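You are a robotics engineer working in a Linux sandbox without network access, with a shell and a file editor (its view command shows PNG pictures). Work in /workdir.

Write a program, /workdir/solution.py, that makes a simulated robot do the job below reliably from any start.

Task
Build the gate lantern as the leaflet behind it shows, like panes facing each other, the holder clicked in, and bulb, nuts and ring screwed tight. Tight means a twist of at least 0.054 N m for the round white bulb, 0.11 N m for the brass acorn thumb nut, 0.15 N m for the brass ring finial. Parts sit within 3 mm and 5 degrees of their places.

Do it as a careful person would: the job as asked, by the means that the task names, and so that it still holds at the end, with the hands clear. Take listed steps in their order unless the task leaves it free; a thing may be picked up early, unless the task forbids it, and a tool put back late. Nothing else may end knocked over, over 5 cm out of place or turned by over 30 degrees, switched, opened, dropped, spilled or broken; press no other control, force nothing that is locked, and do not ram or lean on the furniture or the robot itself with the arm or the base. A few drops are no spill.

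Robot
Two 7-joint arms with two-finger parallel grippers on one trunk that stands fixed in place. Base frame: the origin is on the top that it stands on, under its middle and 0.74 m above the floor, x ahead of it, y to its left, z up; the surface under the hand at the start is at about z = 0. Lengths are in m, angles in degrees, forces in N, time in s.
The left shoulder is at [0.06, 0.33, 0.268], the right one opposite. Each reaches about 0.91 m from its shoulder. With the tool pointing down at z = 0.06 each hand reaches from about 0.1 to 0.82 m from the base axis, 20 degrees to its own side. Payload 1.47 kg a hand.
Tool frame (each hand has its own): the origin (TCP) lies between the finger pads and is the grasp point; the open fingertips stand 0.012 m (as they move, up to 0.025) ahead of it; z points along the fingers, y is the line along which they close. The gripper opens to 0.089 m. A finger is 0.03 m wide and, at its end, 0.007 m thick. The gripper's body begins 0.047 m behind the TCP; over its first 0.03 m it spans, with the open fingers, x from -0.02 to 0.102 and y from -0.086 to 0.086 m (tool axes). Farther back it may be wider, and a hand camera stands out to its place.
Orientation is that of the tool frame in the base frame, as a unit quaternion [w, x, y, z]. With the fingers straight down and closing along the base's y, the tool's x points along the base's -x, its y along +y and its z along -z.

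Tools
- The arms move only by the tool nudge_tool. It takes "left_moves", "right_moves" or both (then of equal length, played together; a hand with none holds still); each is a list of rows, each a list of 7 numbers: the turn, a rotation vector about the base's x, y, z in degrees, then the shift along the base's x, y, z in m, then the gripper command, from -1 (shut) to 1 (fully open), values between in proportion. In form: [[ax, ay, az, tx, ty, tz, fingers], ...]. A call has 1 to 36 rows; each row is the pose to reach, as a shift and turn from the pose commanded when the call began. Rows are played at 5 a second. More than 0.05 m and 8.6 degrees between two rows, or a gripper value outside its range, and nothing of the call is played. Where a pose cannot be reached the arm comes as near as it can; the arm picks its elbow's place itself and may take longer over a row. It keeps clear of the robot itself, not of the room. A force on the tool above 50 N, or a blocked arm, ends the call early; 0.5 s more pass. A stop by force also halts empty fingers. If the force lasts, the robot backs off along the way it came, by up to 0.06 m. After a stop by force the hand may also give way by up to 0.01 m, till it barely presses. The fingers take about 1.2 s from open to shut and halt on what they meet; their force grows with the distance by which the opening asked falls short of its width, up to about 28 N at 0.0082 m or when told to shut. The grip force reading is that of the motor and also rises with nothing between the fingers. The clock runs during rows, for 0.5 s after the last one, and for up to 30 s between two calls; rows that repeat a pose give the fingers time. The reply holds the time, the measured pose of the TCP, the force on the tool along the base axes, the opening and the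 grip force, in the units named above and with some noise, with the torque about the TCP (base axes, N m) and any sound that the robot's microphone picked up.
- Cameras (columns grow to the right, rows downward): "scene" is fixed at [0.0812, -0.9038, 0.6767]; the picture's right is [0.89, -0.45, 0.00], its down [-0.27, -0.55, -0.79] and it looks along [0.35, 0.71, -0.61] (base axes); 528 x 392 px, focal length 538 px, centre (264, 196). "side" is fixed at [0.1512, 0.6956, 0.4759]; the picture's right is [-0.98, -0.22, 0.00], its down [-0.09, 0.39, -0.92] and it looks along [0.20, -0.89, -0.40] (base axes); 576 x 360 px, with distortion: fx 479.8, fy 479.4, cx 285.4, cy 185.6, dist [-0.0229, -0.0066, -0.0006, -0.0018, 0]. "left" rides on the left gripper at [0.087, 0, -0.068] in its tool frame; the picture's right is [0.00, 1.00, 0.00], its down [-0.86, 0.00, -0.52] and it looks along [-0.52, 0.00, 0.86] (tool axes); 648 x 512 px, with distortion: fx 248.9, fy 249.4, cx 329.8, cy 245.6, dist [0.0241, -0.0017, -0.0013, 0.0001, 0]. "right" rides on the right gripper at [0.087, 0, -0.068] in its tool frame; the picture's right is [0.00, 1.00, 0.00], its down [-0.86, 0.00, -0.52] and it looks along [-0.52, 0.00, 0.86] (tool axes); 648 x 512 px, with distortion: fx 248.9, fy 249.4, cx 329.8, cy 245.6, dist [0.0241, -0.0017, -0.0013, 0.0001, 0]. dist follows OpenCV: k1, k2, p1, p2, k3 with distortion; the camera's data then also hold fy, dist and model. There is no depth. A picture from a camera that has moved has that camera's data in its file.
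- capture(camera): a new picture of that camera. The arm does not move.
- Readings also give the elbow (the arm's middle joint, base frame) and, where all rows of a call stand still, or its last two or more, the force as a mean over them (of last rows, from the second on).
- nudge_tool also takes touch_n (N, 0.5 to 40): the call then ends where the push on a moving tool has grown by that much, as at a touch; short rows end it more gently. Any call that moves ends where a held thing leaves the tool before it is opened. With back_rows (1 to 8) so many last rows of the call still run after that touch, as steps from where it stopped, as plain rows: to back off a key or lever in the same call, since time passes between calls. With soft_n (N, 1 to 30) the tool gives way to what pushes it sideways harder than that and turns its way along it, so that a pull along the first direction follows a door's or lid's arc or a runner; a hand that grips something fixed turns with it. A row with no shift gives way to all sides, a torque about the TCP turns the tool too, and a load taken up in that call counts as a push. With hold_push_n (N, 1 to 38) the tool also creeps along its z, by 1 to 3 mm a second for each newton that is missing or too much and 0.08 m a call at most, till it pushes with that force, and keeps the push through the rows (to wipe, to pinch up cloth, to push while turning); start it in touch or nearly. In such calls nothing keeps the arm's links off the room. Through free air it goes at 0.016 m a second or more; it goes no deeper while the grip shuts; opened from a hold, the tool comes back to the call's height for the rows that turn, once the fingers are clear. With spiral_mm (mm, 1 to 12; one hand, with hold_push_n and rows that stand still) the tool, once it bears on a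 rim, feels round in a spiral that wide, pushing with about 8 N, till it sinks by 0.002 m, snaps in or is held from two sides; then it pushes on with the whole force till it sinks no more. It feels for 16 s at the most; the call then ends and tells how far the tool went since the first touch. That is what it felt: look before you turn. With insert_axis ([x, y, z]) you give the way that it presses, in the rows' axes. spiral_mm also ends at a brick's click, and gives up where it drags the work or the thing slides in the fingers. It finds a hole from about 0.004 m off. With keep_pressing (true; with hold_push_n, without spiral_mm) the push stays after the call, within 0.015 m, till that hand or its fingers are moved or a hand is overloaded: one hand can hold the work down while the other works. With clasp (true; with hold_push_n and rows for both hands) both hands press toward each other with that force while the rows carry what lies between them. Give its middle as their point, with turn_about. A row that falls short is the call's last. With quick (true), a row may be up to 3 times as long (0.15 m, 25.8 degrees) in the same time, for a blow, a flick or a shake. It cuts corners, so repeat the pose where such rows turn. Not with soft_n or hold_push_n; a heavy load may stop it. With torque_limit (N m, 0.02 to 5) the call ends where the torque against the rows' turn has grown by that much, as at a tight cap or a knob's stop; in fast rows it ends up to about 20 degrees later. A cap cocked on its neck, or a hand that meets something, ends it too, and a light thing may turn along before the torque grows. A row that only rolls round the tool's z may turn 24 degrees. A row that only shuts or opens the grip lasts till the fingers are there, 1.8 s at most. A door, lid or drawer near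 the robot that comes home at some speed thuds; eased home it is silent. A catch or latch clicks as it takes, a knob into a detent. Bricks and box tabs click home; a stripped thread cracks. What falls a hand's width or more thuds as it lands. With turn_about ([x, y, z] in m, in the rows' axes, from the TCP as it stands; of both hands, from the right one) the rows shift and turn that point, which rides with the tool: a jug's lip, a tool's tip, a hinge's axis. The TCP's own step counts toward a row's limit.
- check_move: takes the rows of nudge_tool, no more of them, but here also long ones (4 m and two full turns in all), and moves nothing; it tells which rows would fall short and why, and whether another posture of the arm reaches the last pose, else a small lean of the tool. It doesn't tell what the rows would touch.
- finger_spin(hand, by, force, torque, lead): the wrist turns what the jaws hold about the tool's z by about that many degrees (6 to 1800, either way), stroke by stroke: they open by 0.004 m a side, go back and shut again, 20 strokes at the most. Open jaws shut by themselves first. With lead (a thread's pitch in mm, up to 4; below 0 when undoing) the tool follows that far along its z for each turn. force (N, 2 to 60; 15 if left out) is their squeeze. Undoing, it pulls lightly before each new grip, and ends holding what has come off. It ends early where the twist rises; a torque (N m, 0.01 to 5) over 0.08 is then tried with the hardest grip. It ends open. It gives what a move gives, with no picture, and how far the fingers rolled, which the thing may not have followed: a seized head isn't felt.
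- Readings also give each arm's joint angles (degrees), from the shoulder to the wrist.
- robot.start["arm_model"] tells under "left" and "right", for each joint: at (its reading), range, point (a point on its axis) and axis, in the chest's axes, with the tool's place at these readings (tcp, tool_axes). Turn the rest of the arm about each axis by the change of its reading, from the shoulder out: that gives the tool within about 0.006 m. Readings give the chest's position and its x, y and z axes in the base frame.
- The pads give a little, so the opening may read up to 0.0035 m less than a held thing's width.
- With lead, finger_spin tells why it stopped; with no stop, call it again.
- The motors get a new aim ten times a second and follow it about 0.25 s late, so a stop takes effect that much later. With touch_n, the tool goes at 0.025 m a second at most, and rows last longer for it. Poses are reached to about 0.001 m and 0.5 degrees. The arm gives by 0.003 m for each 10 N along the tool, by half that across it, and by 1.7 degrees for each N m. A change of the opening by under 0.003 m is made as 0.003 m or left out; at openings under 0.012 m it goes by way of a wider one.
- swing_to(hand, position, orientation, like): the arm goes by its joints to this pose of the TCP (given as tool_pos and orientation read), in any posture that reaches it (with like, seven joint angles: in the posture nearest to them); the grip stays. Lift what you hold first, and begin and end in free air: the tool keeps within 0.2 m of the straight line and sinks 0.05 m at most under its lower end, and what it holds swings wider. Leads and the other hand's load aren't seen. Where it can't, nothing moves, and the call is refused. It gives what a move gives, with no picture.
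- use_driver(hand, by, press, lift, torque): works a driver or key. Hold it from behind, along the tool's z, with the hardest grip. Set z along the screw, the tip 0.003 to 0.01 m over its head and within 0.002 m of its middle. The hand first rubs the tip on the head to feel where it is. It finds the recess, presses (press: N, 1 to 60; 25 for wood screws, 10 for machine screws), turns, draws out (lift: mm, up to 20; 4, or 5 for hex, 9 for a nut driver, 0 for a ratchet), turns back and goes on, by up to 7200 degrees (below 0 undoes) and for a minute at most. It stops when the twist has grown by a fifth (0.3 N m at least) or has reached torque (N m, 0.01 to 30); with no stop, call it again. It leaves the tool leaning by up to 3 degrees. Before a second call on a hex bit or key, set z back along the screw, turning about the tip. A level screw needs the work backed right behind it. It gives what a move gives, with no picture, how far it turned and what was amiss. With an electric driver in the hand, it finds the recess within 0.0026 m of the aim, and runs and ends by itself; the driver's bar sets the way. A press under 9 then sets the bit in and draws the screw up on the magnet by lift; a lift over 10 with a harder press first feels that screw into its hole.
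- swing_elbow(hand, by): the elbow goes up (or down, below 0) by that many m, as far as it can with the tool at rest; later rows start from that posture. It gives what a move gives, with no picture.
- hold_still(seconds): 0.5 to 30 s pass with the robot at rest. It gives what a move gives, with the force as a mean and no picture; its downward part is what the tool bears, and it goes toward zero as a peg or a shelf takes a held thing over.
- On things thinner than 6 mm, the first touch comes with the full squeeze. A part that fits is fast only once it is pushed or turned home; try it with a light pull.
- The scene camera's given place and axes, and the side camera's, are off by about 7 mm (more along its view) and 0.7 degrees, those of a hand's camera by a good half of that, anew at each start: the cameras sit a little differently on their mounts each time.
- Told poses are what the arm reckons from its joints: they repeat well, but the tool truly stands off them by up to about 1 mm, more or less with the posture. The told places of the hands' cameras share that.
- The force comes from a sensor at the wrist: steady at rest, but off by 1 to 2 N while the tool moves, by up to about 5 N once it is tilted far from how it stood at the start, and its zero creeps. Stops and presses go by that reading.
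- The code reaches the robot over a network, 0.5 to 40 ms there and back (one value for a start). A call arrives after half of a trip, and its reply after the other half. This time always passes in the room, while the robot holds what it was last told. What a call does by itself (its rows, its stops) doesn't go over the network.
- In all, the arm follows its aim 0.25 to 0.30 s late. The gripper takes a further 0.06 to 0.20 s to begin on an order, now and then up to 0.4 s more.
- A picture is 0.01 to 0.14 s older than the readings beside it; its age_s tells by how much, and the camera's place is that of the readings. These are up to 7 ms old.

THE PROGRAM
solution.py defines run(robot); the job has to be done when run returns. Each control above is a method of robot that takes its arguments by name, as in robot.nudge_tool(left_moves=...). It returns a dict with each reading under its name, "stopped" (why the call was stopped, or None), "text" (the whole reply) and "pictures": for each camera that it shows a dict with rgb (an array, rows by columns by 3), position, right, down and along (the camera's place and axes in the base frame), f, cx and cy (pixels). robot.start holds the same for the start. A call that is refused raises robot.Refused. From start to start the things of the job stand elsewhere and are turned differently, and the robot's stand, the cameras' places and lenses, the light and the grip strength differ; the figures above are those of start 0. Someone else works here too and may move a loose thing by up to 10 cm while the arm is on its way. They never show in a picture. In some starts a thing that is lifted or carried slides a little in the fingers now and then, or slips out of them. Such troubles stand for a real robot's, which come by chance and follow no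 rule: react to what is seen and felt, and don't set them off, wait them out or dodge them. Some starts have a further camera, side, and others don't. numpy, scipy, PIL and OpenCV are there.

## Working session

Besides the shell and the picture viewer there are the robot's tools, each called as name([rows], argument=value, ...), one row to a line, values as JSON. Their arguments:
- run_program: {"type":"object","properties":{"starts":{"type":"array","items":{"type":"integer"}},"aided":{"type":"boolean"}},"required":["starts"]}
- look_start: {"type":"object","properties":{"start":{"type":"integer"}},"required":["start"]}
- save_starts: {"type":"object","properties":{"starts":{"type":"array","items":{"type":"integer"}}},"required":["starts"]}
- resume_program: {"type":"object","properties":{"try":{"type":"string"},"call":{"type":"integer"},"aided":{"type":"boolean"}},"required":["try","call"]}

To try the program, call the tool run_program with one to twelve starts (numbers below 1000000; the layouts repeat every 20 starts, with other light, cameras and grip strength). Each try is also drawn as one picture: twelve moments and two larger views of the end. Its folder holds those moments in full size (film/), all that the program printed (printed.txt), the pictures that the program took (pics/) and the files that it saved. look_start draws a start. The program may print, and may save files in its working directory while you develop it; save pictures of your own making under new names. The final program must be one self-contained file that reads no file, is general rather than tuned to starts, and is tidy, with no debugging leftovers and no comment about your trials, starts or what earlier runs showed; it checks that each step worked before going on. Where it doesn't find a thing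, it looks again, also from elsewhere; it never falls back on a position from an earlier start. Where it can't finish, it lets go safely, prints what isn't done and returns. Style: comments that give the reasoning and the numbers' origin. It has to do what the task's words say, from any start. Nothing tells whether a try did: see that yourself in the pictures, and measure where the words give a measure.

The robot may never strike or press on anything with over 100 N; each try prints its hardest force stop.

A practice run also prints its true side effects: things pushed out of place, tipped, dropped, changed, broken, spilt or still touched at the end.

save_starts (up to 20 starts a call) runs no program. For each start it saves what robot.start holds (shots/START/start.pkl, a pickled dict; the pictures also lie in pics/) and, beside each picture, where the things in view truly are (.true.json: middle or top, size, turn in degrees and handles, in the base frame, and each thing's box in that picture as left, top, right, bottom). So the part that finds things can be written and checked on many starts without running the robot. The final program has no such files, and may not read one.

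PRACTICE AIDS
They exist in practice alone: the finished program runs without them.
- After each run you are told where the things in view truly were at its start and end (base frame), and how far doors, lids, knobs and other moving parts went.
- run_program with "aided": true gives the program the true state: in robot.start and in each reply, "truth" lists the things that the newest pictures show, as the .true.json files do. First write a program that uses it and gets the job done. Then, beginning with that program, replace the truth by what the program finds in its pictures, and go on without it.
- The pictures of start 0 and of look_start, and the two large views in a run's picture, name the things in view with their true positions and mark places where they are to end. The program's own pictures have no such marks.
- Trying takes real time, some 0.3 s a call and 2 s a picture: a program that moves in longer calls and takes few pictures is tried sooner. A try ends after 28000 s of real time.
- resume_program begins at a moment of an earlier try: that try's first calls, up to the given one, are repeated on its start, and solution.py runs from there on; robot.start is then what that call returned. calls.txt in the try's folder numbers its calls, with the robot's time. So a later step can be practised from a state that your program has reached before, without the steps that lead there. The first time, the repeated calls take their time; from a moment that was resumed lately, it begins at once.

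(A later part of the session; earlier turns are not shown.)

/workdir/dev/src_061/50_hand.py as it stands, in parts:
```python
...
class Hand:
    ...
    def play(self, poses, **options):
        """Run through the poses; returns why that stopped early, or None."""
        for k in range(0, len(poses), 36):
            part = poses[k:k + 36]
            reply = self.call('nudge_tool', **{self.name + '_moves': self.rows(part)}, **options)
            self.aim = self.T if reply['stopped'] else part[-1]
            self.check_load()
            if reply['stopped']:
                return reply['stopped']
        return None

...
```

View /workdir/runs/061_start129/film.png

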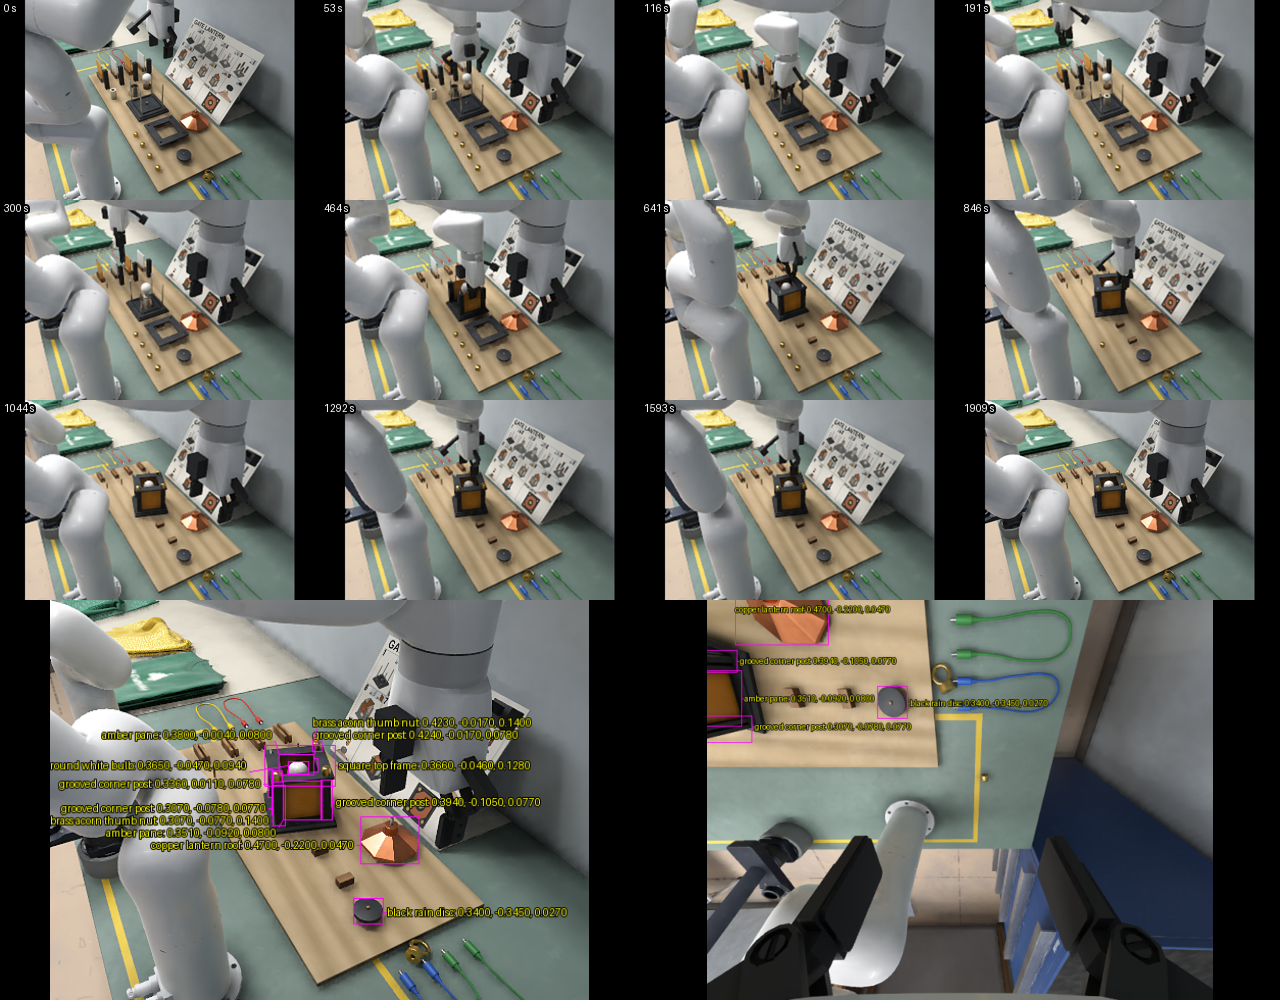

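View /workdir/runs/061_start124/film.png

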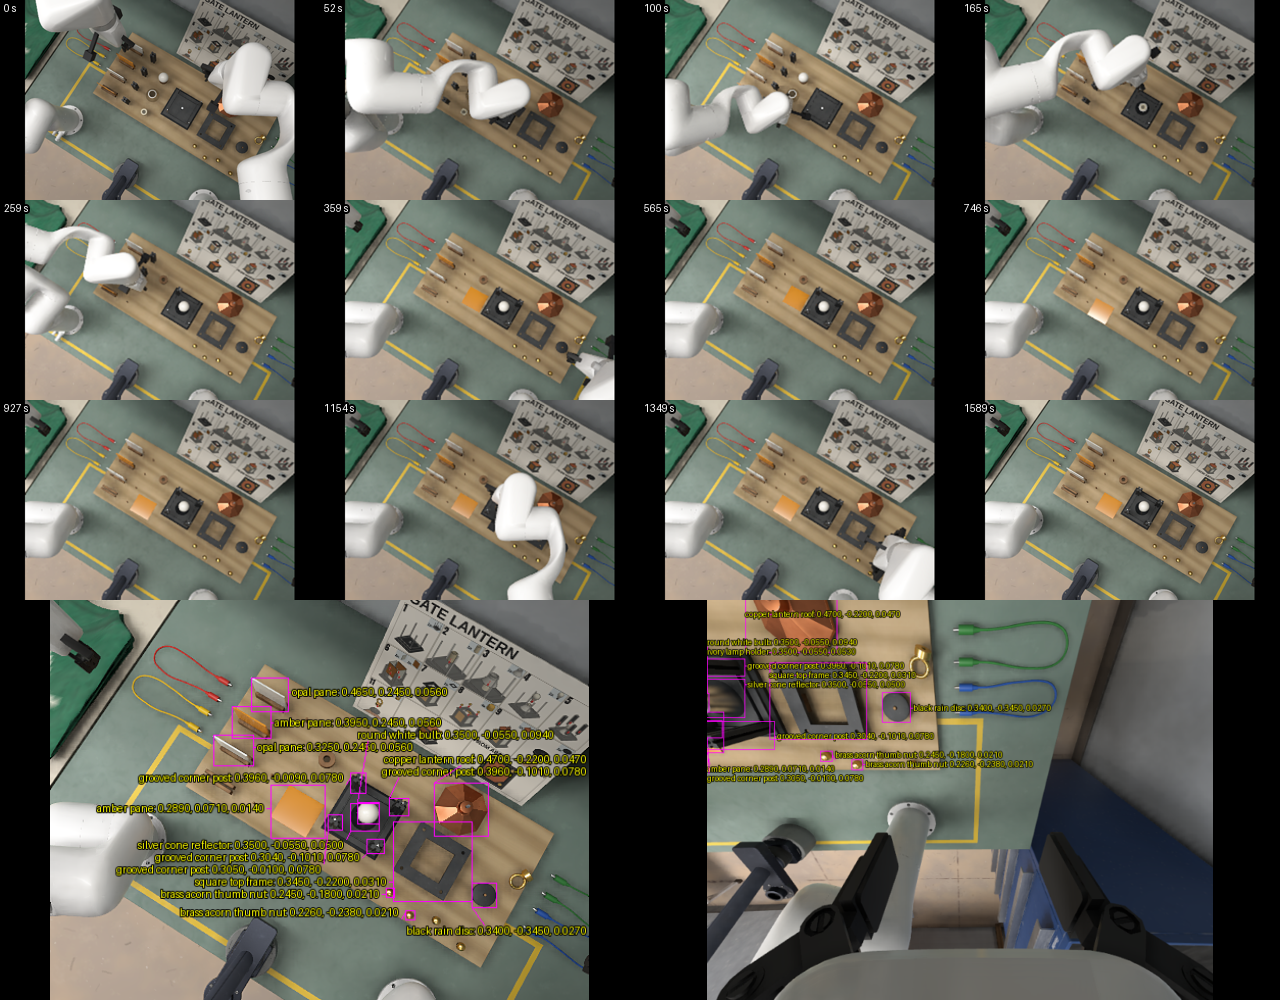

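```bash
cd /workdir; sed -n 75,131p src/45_grips.py; sed -n 75,203p src/60_site.py; ls runs/061_start124/pics | wc -l; ls runs/061_start129/pics | wc -l
```

```text
            if len(met) and np.ptp(met) > 6 * MM:
                merit = 0.2 * min(np.ptp(met) / MM, 20) + 0.4 * depth - 0.04 * (abs(lean) + abs(roll)) + flip / 90
                merit += 0.1 * height / MM * (kind in PANES)        # far from its middle, its weight prises it out
                width = 2 * half * MM
                for play in (12, 7, 4):
                    yield Grip(backed(tip, fingertip(width)), width, play * MM, (merit - 12 / play) * MM)


def righting_grips(thing):
    """A lying nut is too small for two hands. It is held with its foot at the pads' end that is away from the camera,
    so that the tool can lean over and set it down."""
    for roll, depth, play in itertools.product((0, -15, 15), (4.5, 6.5), (12, 7)):
        R = turn(Z, roll) @ thing.T[:3, :3].T @ down(heading(thing.T[:3, 2]))
        tool = backed(pose((15 * Z + depth * R[:, 2]) * MM, R), fingertip(17 * MM))
        yield Grip(tool, 17 * MM, play * MM, (0.3 * play + depth - 0.1 * abs(roll)) * MM)


def makeshift_grips(thing):
    """Holds from above that serve only to move a part to where it can be taken properly. The pads close round its
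    bulk, best where it is narrowest, and reach 6 mm past its widest line if their lower corners stay off the ground."""
    skin, bulk = thing.skin, apply(thing.T, thing.kind.bulk)
    for facing, lean, along in itertools.product(range(0, 360, 10), (0, -15, 15, -30, 30), (0, -8, 8)):
        T = pose(bulk, down(facing) @ turn(Y, lean)) @ pose(X * along * MM)
        x, y, z = apply(inv(T), skin).T
        y, z = y[np.abs(x) < 14 * MM], z[np.abs(x) < 14 * MM]
        if len(y) and np.ptp(y) < WIDEST - 6 * MM:
            widest = max(z[side > side.max() - 0.5 * MM].min() for side in (y, -y))
            ground = (T[2, 3] - 15 * MM * abs(T[2, 0]) - skin[:, 2].min() - 1 * MM) / -T[2, 2]
            depth = min(widest + 6 * MM, z.min() + 45 * MM, ground)
            tool = inv(thing.T) @ T @ pose([0, (y.min() + y.max()) / 2, depth - fingertip(np.ptp(y))])
            for play in (12, 6) * int(depth > widest + 1.5 * MM):
                merit = (0.3 * play - 0.2 * abs(along) - 0.1 * abs(lean)) * MM - 0.5 * np.ptp(y)
                yield Grip(tool, np.ptp(y), play * MM, merit, makeshift=True)


def dragging_grips(thing):
    """The shut fingertips set on top of a part, best over its bulk."""
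    skin, bulk = thing.skin, apply(thing.T, thing.kind.bulk)
    for shift, facing in itertools.product(patch(30, 10), range(0, 360, 30)):
        T = pose(bulk + shift, down(facing))
        x, y, z = apply(inv(T), skin).T
        if np.hypot(x, y).min() < 2.5 * MM:
            top = z[(np.abs(x) < 15 * MM) & (np.abs(y) < 7 * MM)].min()
            grip = Grip(inv(thing.T) @ backed(T, fingertip(0) - top), 0, merit=-0.1 * np.linalg.norm(shift))
            grip.opening = 0
            yield grip


def taking_over(kind, first):
    """The holds with which a second hand can take a part from the first, and the room between the two hands,
    whichever of them comes or goes. With their pads crossed, each hand sets the part straight in one way."""
    for grip in fitting_grips(kind):
        if abs(grip.tool[:3, 1] @ first.tool[:3, 1]) < (0.6 if kind.period else 0.14):
            room = min(clearance(a.tool, a, apply(b.tool, gripper_points(b.width)))
                       for a, b in ((grip, first), (first, grip)))
            if room > 3 * MM:
                yield grip, min(room, ROOMY)
        """Points on what lies flat round a place: the bare top, the board, and leads' plugs, as high as the board."""
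        close = np.abs(self.grid - near[:2]).max(2) < size
        points = np.c_[self.grid[close], np.zeros(close.sum())]
        pins = ndimage.binary_dilation(self.plugs, iterations=4)       # bare metal, 8 mm long and 8 mm up
        high = (self.beyond_board(points).max(1) < 1 * MM) | self.plugs[close]
        points[:, 2] = np.where(high, BOARD, pins[close] * 8 * MM)
        return points

    def obstacles(self, near, but=None):
        points = np.concatenate([self.fixtures, self.lantern.skin] + [t.skin for t in self.loose if t is not but])
        return points[np.linalg.norm(points[:, :2] - near[:2], axis=1) < 0.22]

    @property
    def top(self):
        return self.lantern.skin[:, 2].max()

    def wanted(self, kind):
        return sum(seat.kind is kind and seat not in self.filled for seat in SEATS)

    def find_lantern(self, survey):
        """The base is loose too. Its colour shows its place, and its turn but for quarter turns; the least is taken."""
        kind, yaw = self.lantern.kind, heading(self.lantern.T[:3, 0])
        guesses = [self.lantern, *survey.guesses(kind, kind.rests, survey.footprint([]), 3)]
        poses = [pose(guess.T[:3, 3], turn(Z, yaw + wrap(heading(guess.T[:3, 0]) - yaw, 90))) for guess in guesses]
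        things = [Thing(kind, T) for T in poses]
        seen = pick_out(refine(thing, best_views(survey.views, thing, 3), 8, range(-8, 9, 2)) for thing in things)
        if not seen:
            raise Trouble('the base is not in sight')
        self.lantern = seen[0]

    def on_guide(self, seat, views):
        """The best match for the seat's part anywhere on its guide, or on top of it."""
        kind, home, blockers = seat.kind, self.lantern.T @ self.place(seat), [self.lantern.mesh]
        yaws = np.arange(0, 180, 10) if kind is RING else (-8, -4, 0, 4, 8) if kind.period else (0,)
        heights = np.r_[np.arange(0, min(seat.entry, 20 * MM), 2 * MM), seat.entry - 1 * MM]
        tries = [raised(home, height) @ pose(R=turn(Z, yaw)) for height in heights for yaw in yaws]
        T = best_pose(kind.mesh, tries, patch(8, 1), views, blockers)
        T = fit(kind.mesh, T, views, T, (2, 2, 2, 2, 2, 4 if kind.period else 0.01), blockers, reaches=CLOSE)
        thing = Thing(kind, T, likeness(kind.mesh, T, views, blockers=blockers)[0])
        print('  on guide', kind.name, ((T - home)[:3, 3] / MM).round(1), round(apart(T, home), 1), round(thing.merit, 2))
        return [thing] if thing.merit > LIKE else []

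    def take_stock(self, survey, rivals=(), upset=None):
        """Find all parts that are not yet built in: on the board or over its edge, or on the bare top beside it.
        After trouble with one kind, that is sought afresh, also fallen over; the others are if they have moved."""
        flat = np.dstack([survey.grid, np.zeros(survey.grid.shape[:2])])
        off_board = self.beyond_board(flat).max(-1)
        decoys = self.on_leaflet(flat) | (off_board > 0) & (flat[..., 0] < 0.15)       # the robot's feet are white too
        known = [refine(thing, best_views(survey.views, thing)) for thing in self.loose]
        known = [thing for thing in known if thing.merit > 1.4 * LIKE]
        self.loose = [thing for thing in known if thing.kind is not upset]
        rivals = [*rivals, *(thing for thing in known if thing.kind is upset)]
        for kind in SEARCH_ORDER:
            count = self.wanted(kind) - sum(thing.kind is kind for thing in self.loose)
            if count <= 0:
                continue
            others, rests = [self.lantern] + self.loose, kind.rests + kind.falls * bool(upset)
            overhang = kind.height if upset or kind is RING else 0
            matches = survey.find(kind, count, others, decoys | (off_board > overhang), rests)
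            matches += [thing for thing in rivals if thing.kind is kind]
            if len(pick_out(matches, count, 1.5 * LIKE if upset else LIKE)) < count:
                lower = sorted({(tilt, -BOARD / MM) for tilt, _ in rests})
                matches += survey.find(kind, count, others, decoys | (off_board < 0), lower)
            self.loose += pick_out(matches, count)
        print('  stock', [(t.kind.name[:4], float(round(t.merit, 2)), *([] if t.upright else ['lying'])) for t in self.loose])

    def height_over(self, seat, thing):
        """How far up the seat's guide the thing is; infinite if it is not on it."""
        T = inv(self.lantern.T @ self.place(seat)) @ thing.T
        askew = max(angle_between(T[:3, 2], Z), 0 if thing.kind in THREADS or not thing.kind.period
                    else abs(wrap(heading(T[:3, 0]), thing.kind.period)))
        # Inside the task's 3 mm and 5 degrees; a thread that has only just caught may lean more.
        on_it = np.linalg.norm(T[:2, 3]) < 2.6 * MM and askew < (8 if thing.kind in THREADS else 4)
        return T[2, 3] if on_it else np.inf

    def parts_for(self, seat):
        """First one that is on the lantern already, then well seen ones near the robot."""
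        things = [thing for thing in self.loose if thing.kind is seat.kind]
        if not things:
            raise Trouble(f'no {seat.kind.name} is in sight')
        return sorted(things, key=lambda thing: (np.linalg.norm((thing.T - self.lantern.T)[:2, 3]) > 0.08,
                                                 0.1 * thing.middle[0] - min(thing.merit, 0.5)))

    def note_carriers(self, survey):
        """The bulb may lie beside its stand, so that is also looked for by itself."""
        stands = pick_out(survey.find(STAND, 1, [self.lantern] + [t for t in self.loose if t.kind is not BULB]))
        clouds = [self.fixtures] + [stand.skin for stand in stands]
        for thing in self.loose:
            if thing.kind in CARRIERS and thing.upright:
                yaw = wrap(heading(thing.T[:3, 0]), thing.kind.period or 360)
                clouds.append(apply(pose(thing.T[:3, 3], turn(Z, yaw)), CARRIERS[thing.kind].skin()))
        self.fixtures = np.concatenate(clouds)

    def free_spots(self, size, near):
        """Places on the board for a thing of this radius, first near ones with room for the fingers.
        The gripper's body is wider, and needs 30 mm more from what is tall."""
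        places = apply(self.board, patch(400, 10))
        places = places[self.beyond_board(places).max(1) < -size - 5 * MM]
        points = np.concatenate([self.fixtures, self.lantern.skin] + [t.skin for t in self.loose])
        low, tall = (cKDTree(p[:, :2]).query(places[:, :2])[0] for p in (points, points[points[:, 2] > 0.06]))
        room = np.minimum(np.minimum(low, tall - 0.03), size + 0.035)
        return places[np.argsort(0.05 * np.linalg.norm(places - near, axis=1) - room)]

    def ways_out(self, thing):
        """Level shifts that take a thing towards most room, and neither against others nor off the board.
        What it touches now cannot tell the ways apart; all else counts 6 mm lower, to leave out what it lies on."""
        skin, ground = thing.skin, self.ground(thing.middle, 0.17)
        on_board = self.beyond_board(thing.middle).max() < 0
        steps = ground[(ground[:, 2] > 0) & ~on_board]
        points = np.concatenate([self.obstacles(thing.middle, but=thing), steps]) - 6 * MM * Z
        plan, walls = cKDTree(points[:, :2]), cKDTree(points[cKDTree(skin).query(points)[0] > 4 * MM])
        ways = []
        for yaw in range(0, 360, 15):
            for way in np.outer(np.arange(10, 101, 10) * MM, turn(Z, yaw) @ X):
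                if (walls.query(skin + way, distance_upper_bound=3 * MM)[0].min() < np.inf
                        or on_board and self.beyond_board(thing.middle + way).max() > -15 * MM):
                    break
                ways.append((min(plan.query((skin + way)[::5, :2])[0].min(), 0.04) + 0.02 * np.linalg.norm(way), way))
        return [way for _, way in sorted(ways, key=lambda way: -way[0])]

    def place(self, seat):
        """The seat's pose on the base, shifted with the part that it sits on."""
        shifts = [T[:3, 3] * [1, 1, 0] for other, T in self.filled.items() if other.kind is seat.centre]
        return shifted(seat.T, sum(shifts))

    def fill(self, seat, T):
        """Add the part to the lantern's model, level and home, but shifted and turned as in this pose on the base."""
        self.filled[seat] = T = pose([*T[:2, 3], seat.T[2, 3]], turn(Z, heading(T[:3, 0])))
        self.lantern = Thing(self.lantern.kind.joined(seat.kind, T), self.lantern.T)
536
644
```

```bash
cd /workdir; grep -n "^def \|^class " src/10_geometry.py; grep -n -A3 "^def moved\|^def ramp\|^def wrap\|^def patch" src/10_geometry.py; sed -n 1,140p src/35_parts.py | grep -v "^$" | sed -n 1,125p | cut -c1-140
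```

```text
28:def turn(axis, degrees):
32:def pose(p=(0, 0, 0), R=np.eye(3)):
38:def inv(T):
42:def apply(T, points):
46:def shifted(T, d):
50:def raised(T, height):
54:def backed(T, distance):
59:def unit(v):
64:def rotvec(R):
68:def apart(A, B):
73:def wrap(angle, period=360):
77:def heading(v):
81:def angle_between(a, b):
85:def swing(a, b):
92:class Mesh:
121:def loft(rings):
138:def lathe(profile, sides=32):
145:def prism(outline, z0, z1):
151:def box(x0, x1, y0, y1, z0, z1):
155:def bore(radius, z):
160:def fourfold(mesh):
73:def wrap(angle, period=360):
74-    return (angle + period / 2) % period - period / 2
75-
76-
# ---------------------------------------------------------------- the kit
# Sizes in mm, from outlines fitted to close pictures. A part's origin is the middle of its foot, z its way up.
BOARD = 12 * MM         # the parts lie on a board this thick, on the top that the robot stands on
ROD = 46                # the four rods stand this far from the middle along both axes
DECK = 18               # the base's upper face
ROD_TOP = 128
def circle(radius, z, n=12):
    a = np.arange(n) * 2 * np.pi / n
    return np.c_[radius * np.cos(a), radius * np.sin(a), np.full(n, z)]
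def square(half, z):
    return np.array([turn(Z, a) @ (half, s * half, z) for a in (0, 90, 180, 270) for s in (-1, -0.5, 0, 0.5)])
def octagon(half, z):
    """The roof's outline: the sides that run along its spigot are the longer ones."""
    return np.array([turn(Z, a) @ (half, s * 0.477 * half, z) for a in (0, 90, 180, 270) for s in (-1, 1)])
def arc(r, z, radius, degrees):
    return [(r + radius * np.cos(a), z + radius * np.sin(a)) for a in np.radians(degrees)]
class Kind:
    """A sort of thing. spots are points on or in it that show its colour; period is the turn about z after which
    it looks the same (0 if round); rests are the ways it can lie: (tilt about its y, height of its support over the
    board); falls are further ones that it takes only after a fall."""
    def __init__(self, name, mesh, colour, spots, period=0, rests=((0, 0),), falls=()):
        self.name, self.mesh, self.colour, self.period = name, mesh, colour, period
        self.rests, self.falls = rests, falls
        self.spots = np.concatenate(spots) * MM
        self.skin = mesh.skin()
        self.height = self.skin[:, 2].max()
        self.middle = Z * self.height / 2
        self.bulk = self.skin.mean(0)       # near the centre of mass
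        self.radius = np.linalg.norm(self.skin[:, :2], axis=1).max()
    def joined(self, other, T):
        both = copy.copy(self)
        both.mesh, both.skin = self.mesh + other.mesh.at(T), np.concatenate([self.skin, apply(T, other.skin)])
        if other.colour == self.colour:
            both.spots = np.concatenate([self.spots, apply(T, other.spots)])
        return both
    def yaws_to_try(self, upright):
        """Turns round a first guess, in steps that move the farthest corner by about 2 mm."""
        if upright and not self.period:
            return (0,)
        step = np.degrees(2 * MM / (self.radius if upright else max(self.radius, self.height / 2)))
        if upright and self in (POST, ROOF):        # their patches of colour tell nothing of their turn
            return np.arange(-45, 45, step)
        return step * (np.arange(-5, 5) if self.radius < 15 * MM else np.arange(-3, 4))
    def resting(self, tilt, support, yaw=0.0, xy=(0, 0)):
        R = turn(Z, yaw) @ turn(Y, tilt)
        return pose([*(xy - (R @ self.middle)[:2]), BOARD + support * MM - (self.skin @ R[2]).min()], R)
def post_outline():
    side = np.array([(9, -9), (9, -2.1), (5.6, -2.1), (5.6, 2.1), (9, 2.1)])
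    return np.concatenate([side @ turn(Z, a)[:2, :2].T for a in (0, 90, 180, 270)])
CORNER = pose([ROD * MM, ROD * MM, 0])
LOOP = pose([0, 0, 27.3 * MM], turn(Y, 90))       # the finial's loop stands in its y-z plane
BASE = Kind('base', lathe([(0, 0), (65.5, 0), (65.5, 9), (59.5, 9), (59.5, DECK), (0, DECK)], 4)
            + fourfold(lathe([(2.4, DECK), (2.4, ROD_TOP - 1), (1.7, ROD_TOP), (0, ROD_TOP)], 16).at(CORNER))
            + lathe([(4.3, DECK), (4.3, 31), (3.5, 32), (0, 32)], 16),
            'black', [square(62, 9), square(56, 18), square(50, 18), square(28, 18)], 90)
HOLDER = Kind('lamp holder', lathe([(0, 14), (6, 14), (6, 0), (13, 0), (13, 44.5), (7.2, 44.5), (7.2, 28), (0, 28)]),
              'white', [circle(10, 44, 20), circle(9, 30, 6), circle(9, 15, 6), circle(9, 2, 6)],
              rests=((0, 0), (90, 0)))
REFLECTOR = Kind('reflector', lathe([(13.5, 30), (27.3, 0), (29.3, 0), (17, 30), (17, 40), (13.5, 40), (13.5, 30)]),
                 'grey', [circle(15.2, 40, 20)])
BULB = Kind('bulb', lathe([(0, 0), (3, 0), (6.5, 3), (6.5, 15), (8.5, 20.4), (12.9, 32.4)]
                          + arc(0, 53.5, 20.5, range(-30, 91, 15))),
            'white', [circle(16, 54), circle(8, 38, 6), circle(8, 68, 6)], rests=((0, 0), (73, 0)))
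STAND = Kind('bulb stand', lathe([(7.5, 0), (17.8, 0), (17.8, 15), (7.5, 15), (7.5, 0)]), 'brown', [circle(13, 15)])
POST = Kind('post', prism(post_outline(), 0, 95) + bore(2.8, 95),
            'black', [circle(7, z, 4) for z in (15, 40, 65, 90)], 90, falls=((90, 0), (76, 0), (55, 0)))
# A pane's lit top edge shows its colour best, so it counts twice.
PANE_SPOTS = [[(0, y, z) for y in range(-36, 37, 12) for z in (12, 35, 55, 72, 87, 87)]]
PANE_FALLS = (90, 0), (90, 22), (66, 0), (60, 22), (40, 0)      # flat, across two racks, leaning on something
AMBER = Kind('amber pane', box(-1.5, 1.5, -39.5, 39.5, 0, 88), 'amber', PANE_SPOTS, 180, falls=PANE_FALLS)
OPAL = Kind('opal pane', AMBER.mesh, 'white', PANE_SPOTS, 180, falls=PANE_FALLS)
PANES = AMBER, OPAL
FRAME = Kind('top frame', lathe([(34, 3), (34, 0), (59, 0), (59, 6), (34, 6), (34, 3)], 4)
             + fourfold(bore(3.55, 6).at(CORNER)),
             'black', [square(56, 6), square(37, 6)], 90, rests=((0, 16), (0, 0)))
NUT = Kind('nut', lathe([(0, 0), (8.4, 0), (8.4, 10.5), (7.9, 12.5), (6.7, 14.3), (4.8, 15.8), (2.5, 16.7),
                         (0, 17)], 24),
           'brass', [circle(6, 3, 6), circle(6, 11, 6)], falls=((90, 0),))
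# From below: the spigot for the frame's opening, the slopes, the neck and the stud for the finial.
ROOF = Kind('roof', lathe([(28.3, 9), (28.3, 0), (31, 0), (33, 2.5), (33, 9)], 4)
            + loft([octagon(0, 9), octagon(49.7, 9), octagon(49.7, 12.7), octagon(14.8, 36.3), octagon(0, 36.3)])
            + lathe([(12.9, 36.3), (12.9, 51.8), (0, 51.8)], 24)
            + lathe([(2.45, 51.8), (2.45, 67.8), (1.8, 68.8), (0, 68.8)], 16),
            'copper', [circle(46, 13, 16), circle(28, 25), circle(9, 45, 6)], 90)
DISC = Kind('rain disc', lathe([(3, 5), (3, 0), (24, 0), (24, 7), (3, 10), (3, 5)]),
            'black', [circle(21, 7, 16), circle(11, 7, 8)], rests=((0, 10), (0, 0)))
RING = Kind('ring finial', lathe([(0, 8), (2.6, 8), (2.6, 1.5), (4.2, 0), (12.9, 0), (12.9, 11), (0, 16)], 24)
            + lathe(arc(14.1, 0, 3.25, np.arange(0, 383, 22.5)), 28).at(LOOP),
            'brass', [circle(10, 5, 8), apply(LOOP, circle(15, 0, 14) * MM) / MM], 180,
            rests=((0, 0), (105, 0), (105, -12), (130, -12), (150, -12)))
class Thing:
    """One of a kind at a pose; merit is how well that matched the pictures."""
    def __init__(self, kind, T, merit=1.0):
        self.kind, self.T, self.merit = kind, T, merit
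    @property
    def mesh(self):
        return self.kind.mesh.at(self.T)
    @property
    def skin(self):
        return apply(self.T, self.kind.skin)
    @property
    def middle(self):
        return apply(self.T, self.kind.middle)
    @property
    def reversed(self):
        """Its pose with the ends changed."""
        return self.T @ pose(Z * self.kind.height, turn(Y, 180))
    @property
    def upright(self):
        return angle_between(self.T[:3, 2], Z) < 12
```

```bash
cd /workdir; cat src/40_finding.py; cat dev/g3.py; sed -n 1,75p src/30_vision.py; awk '{print $1,$2,$4}' runs/061_start124/calls.txt | sed -n 165,262p | tr '\n' ';' | sed 's/nudge_tool/n/g; s/capture/c/g'; ls runs/061_start129/pics | tail -30 | tr '\n' ' '
```

```text
# ---------------------------------------------------------------- finding things

LIKE = 0.33     # outlines that fit reach a likeness of 0.45 to 0.8, chance matches seldom 0.3
CLEARLY = 0.05      # the likeness by which a far-fetched match must beat the expected one
CLOSE = 3, 2, 1.5, 1.5      # how far (pixels) the rounds of a fit look for edges where the guess is good
WIDE_BORE = 7.1     # with its countersink the holder's bore for the bulb looks 7.3 mm in radius, that for the stub 6.6


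def best_views(views, thing, n=5):
    """The nearest views that show most of the thing."""
    points = thing.skin[::25]
    showing = [view for view in views if view.sees(points).mean() > 0.6]
    return sorted(showing, key=lambda view: np.linalg.norm(view.eye - thing.middle))[:n]


def refine(thing, views, search=4, yaws=(0,), blockers=()):
    """Slide and turn the thing on its support to where it looks best, then fit its pose."""
    kind, T = thing.kind, thing.T
    # A fallen pane or post may lean on anything, so with several views its tilt and height are sought too, in turn.
    leaning = kind in (POST, *PANES) and not thing.upright and len(views) > 1
    for k, (axis, angles) in enumerate([(Y, range(-12, 13, 3)), (Z, yaws)] * 2 if leaning else [(Z, yaws)]):
        pivot = pose(apply(T, kind.middle), turn(Z, heading(T[:3, 2])))
        turned = [moved(T, np.r_[0, 0, 0, axis * angle], pivot) for angle in angles]
        shifts = patch(min(search, 8), 1) if k > 1 else patch(search, max(search / 12, 1 if len(views) > 1 else 0.5))
        T = best_pose(kind.mesh, turned, shifts @ (pivot[:3, :3] @ swing(Z, axis)).T, views, blockers)
    # What stands is level and at its support's height; a finial, post or pane that lies may lean on an edge,
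    # but one view cannot tell its height.
    if thing.upright:
        spread = (4, 4, 0.05, 0.01, 0.01, 6 if kind.period else 0.01)
    elif kind in (RING, POST, *PANES):
        spread = (4, 4, 3 if len(views) > 1 else 0.7, 10, 10, 10)
    else:
        spread = (4, 4, 0.3, 0.3, 0.3, 10)
    reaches = (4, 3, 2, 1.5) if thing.upright else (5, 4, 3, 3, 2, 2, 1.5)
    T = fit(kind.mesh, T, views, pose(apply(T, kind.middle)), spread, blockers, reaches=reaches)
    return Thing(kind, T, likeness(kind.mesh, T, views, blockers=blockers)[0])


class Survey:
    """Views of the work top, and for each place and height the share of them in which it has a given colour.
    The leaflet shows the parts in their own colours on white, so a view has no say where it has that behind."""
    CELL = 2 * MM

    def __init__(self, views, on_leaflet=None, corner=(0.1, -0.65), size=(0.55, 1.15)):
        self.views, self.on_leaflet, self.corner = views, on_leaflet, np.array(corner)
        self.grid = np.stack(np.meshgrid(*(np.arange(0, s, self.CELL) for s in size), indexing='ij'), -1) + corner
        self.votes, self.colour, self.masks = {}, None, []

    def vote(self, colour, z):
        z = 3 * round(z / MM / 3)
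        if (colour, z) not in self.votes:
            if colour != self.colour:
                self.colour = colour
                self.masks = [np.uint8(np.dstack([view.colour(colour), view.free]) * 255 * view.free[..., None])
                              for view in self.views]
            coarse = np.dstack([self.grid[::4, ::4], np.full(self.grid[::4, ::4].shape[:2], z * MM)])
            both = 0
            for view, mask in zip(self.views, self.masks):
                # Where the view shows each place, and its say there: near views count most.
                say = np.exp(-(np.linalg.norm(coarse - view.eye, axis=2) / 0.25) ** 2) / 255
                if self.on_leaflet:
                    behind = view.eye + (coarse - view.eye) * view.eye[2] / max(view.eye[2] - z * MM, MM)
                    say *= ~self.on_leaflet(behind)
                uv, say = (cv2.warpAffine(a.astype(np.float32), 4 * np.eye(2, 3), self.grid.shape[1::-1])
                           for a in (view.project(coarse), say))
                both = both + cv2.remap(mask, uv, None, cv2.INTER_LINEAR) * say[..., None]
            self.votes[colour, z] = both[..., 0] / (both[..., 1] + 0.03)
        return self.votes[colour, z]

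    def footprint(self, things):
        taken = np.zeros(self.grid.shape[:2], np.uint8)
        for thing in things:
            cells = ((thing.skin[:, 1::-1] - self.corner[::-1]) / self.CELL).round().astype(np.int32)
            cv2.fillConvexPoly(taken, cv2.convexHull(cells), 1)
        return taken > 0

    def board(self):
        """The board's outline: the least rectangle round the wood's largest patch, with what stands on it."""
        wood = ndimage.binary_opening(self.vote('wood', BOARD) > 0.5, iterations=2)
        labels = ndimage.label(ndimage.binary_closing(wood, iterations=4))[0]
        largest = labels == np.bincount(labels[labels > 0]).argmax()
        centre, size, yaw = cv2.minAreaRect((self.grid[largest] / MM).astype(np.float32))
        if abs(wrap(yaw, 180)) > 45:
            size, yaw = size[::-1], yaw + 90
        return pose([*np.array(centre) * MM, BOARD], turn(Z, wrap(yaw, 180))), np.array(size) * MM / 2

    def guesses(self, kind, rests, barred, n):
        """For each way of resting, the places and turns at which most of the kind's spots have its colour."""
        for tilt, support in rests:
            period = 360 if tilt else kind.period
            yaws = np.arange(0, period, min(np.degrees(6 * MM / kind.radius), 15)) if period else [0]
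            best, which = np.zeros((2, *barred.shape), np.float32)
            for yaw in yaws:
                spots = apply(kind.resting(tilt, support, yaw), kind.spots)
                cells = (spots[:, :2] / self.CELL).round().astype(int)
                score = sum(np.roll(self.vote(kind.colour, z) * ~barred, -cell, (0, 1))
                            for z, cell in zip(spots[:, 2], cells)) * ~barred / len(spots)
                which[score > best], best = yaw, np.maximum(best, score)
            peaks = np.argwhere((best == ndimage.maximum_filter(best, 9)) & (best > max(0.15, 0.35 * best.max())))
            for cell in sorted(map(tuple, peaks), key=lambda c: -best[c])[:n]:
                yield Thing(kind, kind.resting(tilt, support, which[cell], self.grid[cell]), best[cell])

    def coloured(self, thing, barred):
        """The share of a thing's spots that have its colour."""
        spots = apply(thing.T, thing.kind.spots)
        cells = np.clip((spots[:, :2] - self.corner) / self.CELL, 0, np.array(barred.shape) - 1).round().astype(int)
        return np.mean([self.vote(thing.kind.colour, z)[i, j] * ~barred[i, j] for z, (i, j) in zip(spots[:, 2], cells)])

    def find(self, kind, count=1, others=(), barred=False, rests=None):
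        """The best matches by colour and outline, clear of the other things."""
        barred = self.footprint(others) | barred
        guesses = list(self.guesses(kind, rests or kind.rests, barred, count + 7))
        rough = [likeness(kind.mesh, guess.T, best_views(self.views, guess, 3), patch(6, 1.5)).max()
                 for guess in guesses]
        matches = []
        for i in np.argsort([-(0.2 + look) * guess.merit for look, guess in zip(rough, guesses)])[:count + 4]:
            guess, views = guesses[i], best_views(self.views, guesses[i])
            # Leaning on an edge, the finial's loop is not level; and a pane's colour does not tell its longer sides.
            spins = {RING: [turn(Z, a) for a in (-20, 20, -40, 40)], AMBER: [turn(X, 90)], OPAL: [turn(X, 90)]}
            search = 18 if kind in PANES or kind is POST and not guess.upright else 7     # long parts are guessed worse
            for R in [np.eye(3)] + spins.get(kind, []) * (not guess.upright):
                spun = Thing(kind, guess.T @ pose(kind.middle - R @ kind.middle, R))
                match = refine(spun, views, search, kind.yaws_to_try(guess.upright))
                match.merit *= ramp(self.coloured(match, barred), -0.3, 0.6)
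                matches.append(match)
        return matches


def pick_out(matches, count=1, least=LIKE):
    """The best of the matches that are not one and the same thing."""
    found = []
    for match in sorted(matches, key=lambda match: -match.merit):
        gap = min((np.linalg.norm((match.middle - other.middle)[:2]) for other in found), default=np.inf)
        if match.merit > least and gap > max(15 * MM, 0.4 * match.kind.height):
            found.append(match)
    return found[:count]


def mouth(view, T):
    """The radius (mm) of the dark bore in the top of a holder at about T: where the mean light on circles round its
    middle is half way up. Blur does not shift that. The middle is where dark inside and light outside differ most."""
    radii = np.arange(3, 11, 0.5)
    circles = np.array([circle(radius, 44, 24) for radius in radii]) * MM + patch(3, 0.25)[:, None, None]
    light = sample(view.smooth, view.project(apply(T, circles))).mean((2, 3))
    light = light[(light[:, -6:].mean(1) - light[:, :7].mean(1)).argmax()]
    return radii[-1] + 0.25 - 0.5 * ramp(light, light[:3].mean(), light[-2:].mean()).sum()


def wood_colour(views):
    """The board's colour: the commonest warm one in the work area in front of the robot. The wood's red is 1.35
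    to 1.65 times its blue; the mat's and the black parts' is about 1, that of copper and brass over 2."""
    area = patch(120, 8) * [1, 2, 1] + [0.35, -0.05, BOARD]
    colours = np.concatenate([sample(view.smooth, view.project(area[view.sees(area)])) for view in views])
    red, blue = colours[:, 0], colours[:, 2]
    return np.median(colours[(red > 1.2 * blue) & (red < 2 * blue)], 0)


def calibrate(views, base):
    """The camera mount's error, from views of the base with the wrist turned different ways: only the true
    mount puts the base in one and the same place, level and on the board, in all of them."""
    marks = np.array([(x, y, z) for x in (-ROD, ROD) for y in (-ROD, ROD) for z in (DECK, ROD_TOP)]) * MM
    seen = []
    for view in views:
        # The mount is off by up to 12 mm, most of all along the line of sight.
        shifts = patch(12, 1.5)
        starts = [shifted(base.T, unit(base.middle - view.eye) * depth * MM) for depth in range(-12, 13, 3)]
        scores = [likeness(BASE.mesh, T, [view], shifts) for T in starts]
        starts = [shifted(starts[i], shifts[scores[i].argmax()]) for i in np.argsort(-np.max(scores, 1))[:3]]
        fits = [fit(BASE.mesh, T, [view], pose(base.middle), (3, 3, 3, 1, 1, 1)) for T in starts]
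        T = max(fits, key=lambda T: likeness(BASE.mesh, T, [view])[0])
        seen.append(apply(inv(view.T) @ T, marks))

    def misfit(x):
        mount = moved(np.eye(4), x[:6], np.eye(4))
        places = apply(moved(base.T, np.array([x[6], x[7], 0, 0, 0, x[8]]), base.T), marks)
        errors = [apply(view.told @ mount, points) - places for view, points in zip(views, seen)]
        return np.r_[np.ravel(errors) / MM, x[:3] / 5, x[3:6] / 0.5]      # mounts are off by some 4 mm and 0.4 degrees

    x = least_squares(misfit, np.zeros(9), loss='soft_l1').x
    return moved(np.eye(4), x[:6], np.eye(4))
from lib import *
import sys,time
ns=load(); exec(open('harness.py').read().replace("open('log.txt','w',buffering=1)","sys.stdout"),ns); globals().update(ns)
class R:
    start=pickle.load(open('/workdir/shots/0/start.pkl','rb')); Refused=KeyError
def builder(f):
    b=Builder(R); load_state(b,pickle.load(open(f,'rb'))); return b
if __name__=='__main__':
  for g in fitting_grips(NUT,(0,24,-24)):
    P=apply(g.tool,[[15*MM,0,fingertip(g.width)],[-15*MM,0,fingertip(g.width)]]); print((P/MM).round(1).tolist(),g.straight is g)
    if g.tool[2,0]<0 and g.straight is not g: break
  for f,kinds in (('029_start27/state_2_*',[BULB,POST,AMBER,NUT]),('029_start37/state_0_38*',[NUT,POST,AMBER,DISC,ROOF]),('029_start28/state_0_38*',[NUT,POST,AMBER])):
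    b=builder(sorted(glob.glob('/workdir/runs/'+f))[0]); print(f)
    for t in b.site.loose:
        if t.kind in kinds:
            t0=time.time(); sys.stdout.write(f'{t.kind.name[:5]} {(t.middle*1000).round()} '); h,g=b.choose(t)
            if g.makeshift:
                h.load=Load(t.kind,g,t.T); b.site.loose.remove(t); print(b.open_place(h,t.T)[:3,3],time.time()-t0)


# ---------------------------------------------------------------- pictures

def ramp(value, start, end):
    return np.clip((value - start) / (end - start), 0, 1)


def sample(image, uv):
    """Values of an image at pixel positions of any shape; zero outside."""
    flat = np.asarray(uv, np.float32).reshape(-1, 2)
    padded = np.resize(flat, (len(flat) // 1024 + 1, 1024, 2))      # OpenCV takes no long single row
    values = cv2.remap(image, padded, None, cv2.INTER_LINEAR).reshape(-1, *image.shape[2:])
    return values[:len(flat)].reshape(*np.shape(uv)[:-1], *image.shape[2:])


class View:
    """A hand camera's picture, with the camera's pose: the told one times the error of its mount."""

    def __init__(self, picture, mount, opening):
        axes = np.array([picture['right'], picture['down'], picture['along']], float).T
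        self.told = pose(picture['position'], Rotation.from_matrix(axes).as_matrix())
        self.tool = self.told @ inv(CAMERA_SEAT)
        self.focal = np.array([picture['f'], picture.get('fy', picture['f'])], float)
        self.centre = np.array([picture['cx'], picture['cy']], float) - 0.5     # told from the first pixel's corner
        self.dist = np.asarray(picture.get('dist', np.zeros(5)), float)
        self.smooth = cv2.GaussianBlur(np.asarray(picture['rgb'], np.float32), (0, 0), 0.6)
        self.opening, self.wood = opening, None
        self.remount(mount)

    def remount(self, mount):
        self.T = self.told @ mount
        self.free = self.beside_gripper(margin=9 if np.array_equal(mount, np.eye(4)) else 2)

    @property
    def eye(self):
        return self.T[:3, 3]

    def beside_gripper(self, margin):
        """The pixels that the own fingers and the gripper's body (the lowest sixth) leave free."""
        covered = np.zeros(self.smooth.shape[:2], np.uint8)
        for b in gripper_boxes(self.opening)[:8]:
            corners = np.array(list(itertools.product(b[:2], b[2:4], b[4:]))) * MM
            cv2.fillConvexPoly(covered, cv2.convexHull(self.project(apply(self.tool, corners)).round().astype(int)), 1)
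        covered[len(covered) * 5 // 6:] = 1
        return cv2.dilate(covered, np.ones((2 * margin + 1,) * 2)) == 0

    def past(self, points):
        """This view without the pixels that a thing covers, given by points on its faces."""
        view, covered = copy.copy(self), np.zeros(self.free.shape, np.uint8)
        uv = self.project(points)
        covered[tuple(uv[self.inside(uv), ::-1].round().astype(int).T)] = 1
        view.free = self.free & (cv2.morphologyEx(covered, cv2.MORPH_CLOSE, np.ones((11, 11))) == 0)
        return view

    def project(self, points):
        """Pixel columns and rows; points behind the camera or far aside land outside the picture."""
        c = apply(inv(self.T), points)
        depth = np.maximum(c[..., 2], 1e-6)
        x, y = np.clip(c[..., 0] / depth, -2, 2), np.clip(c[..., 1] / depth, -2, 2)
        k1, k2, p1, p2, k3 = self.dist
        r2 = x * x + y * y
        k = 1 + r2 * (k1 + r2 * (k2 + r2 * k3))
        bent = np.stack([x * k + 2 * p1 * x * y + p2 * (r2 + 2 * x * x),
                         y * k + p1 * (r2 + 2 * y * y) + 2 * p2 * x * y], -1)
        return bent * self.focal + self.centre

    def inside(self, uv):
        return np.all((uv > 3) & (uv < np.array(self.free.shape[::-1]) - 4), axis=-1)

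    def sees(self, points):
        uv = self.project(points)
        return self.inside(uv) & (sample(self.free.view(np.uint8), uv) > 0)

    def hidden(self, points, mesh, slack=0.7 * MM):
165 293.8 n;166 297.7 n;167 303.9 n;168 305.0 n;169 306.1 n;170 307.3 n;171 307.3 c;172 309.8 n;173 311.9 n;174 311.9 c;175 313.2 n;176 315.2 n;177 316.3 n;178 317.6 n;179 319.9 n;180 322.4 n;181 322.4 c;182 323.3 n;183 327.2 n;184 333.3 n;185 334.4 n;186 335.5 n;187 336.6 n;188 336.6 c;189 339.6 n;190 339.6 c;191 340.9 n;192 343.3 n;193 344.6 n;194 345.9 n;195 349.0 n;196 350.7 n;197 351.8 n;198 353.7 n;199 355.9 swing_to;200 357.2 n;201 357.2 c;202 358.8 n;203 358.8 c;204 360.9 n;205 360.9 c;206 362.8 n;207 362.8 c;208 365.0 n;209 365.0 c;210 366.7 n;211 366.7 c;212 368.6 swing_to;213 369.9 n;214 369.9 c;215 371.6 n;216 371.6 c;217 374.5 n;218 374.5 c;219 377.2 n;220 377.2 c;221 379.4 n;222 379.4 c;223 381.9 n;224 381.9 c;225 389.2 swing_to;226 392.2 n;227 392.2 c;228 395.1 n;229 395.1 c;230 398.0 n;231 398.1 c;232 401.0 n;233 401.0 c;234 417.4 n;235 420.4 swing_to;236 423.5 n;237 425.2 swing_elbow;238 427.3 n;239 427.3 c;240 429.2 n;241 430.1 n;242 432.0 n;243 432.7 n;244 433.8 n;245 435.8 n;246 436.9 n;247 438.2 n;248 438.9 n;249 442.8 swing_to;250 444.1 n;251 444.1 c;252 447.1 n;253 447.1 c;254 450.0 n;255 450.0 c;256 452.9 n;257 452.9 c;258 456.0 n;259 456.0 c;260 458.2 swing_to;261 459.5 n;262 459.5 c;964_left.json 964_left.png 966_left.json 966_left.png 968_left.json 968_left.png 970_left.json 970_left.png 973_right.json 973_right.png 975_right.json 975_right.png 977_right.json 977_right.png 979_right.json 979_right.png 985_right.json 985_right.png 987_right.json 987_right.png 989_right.json 989_right.png 991_right.json 991_right.png 993_right.json 993_right.png 996_right.json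 996_right.png 999_left.json 999_left.png 
```

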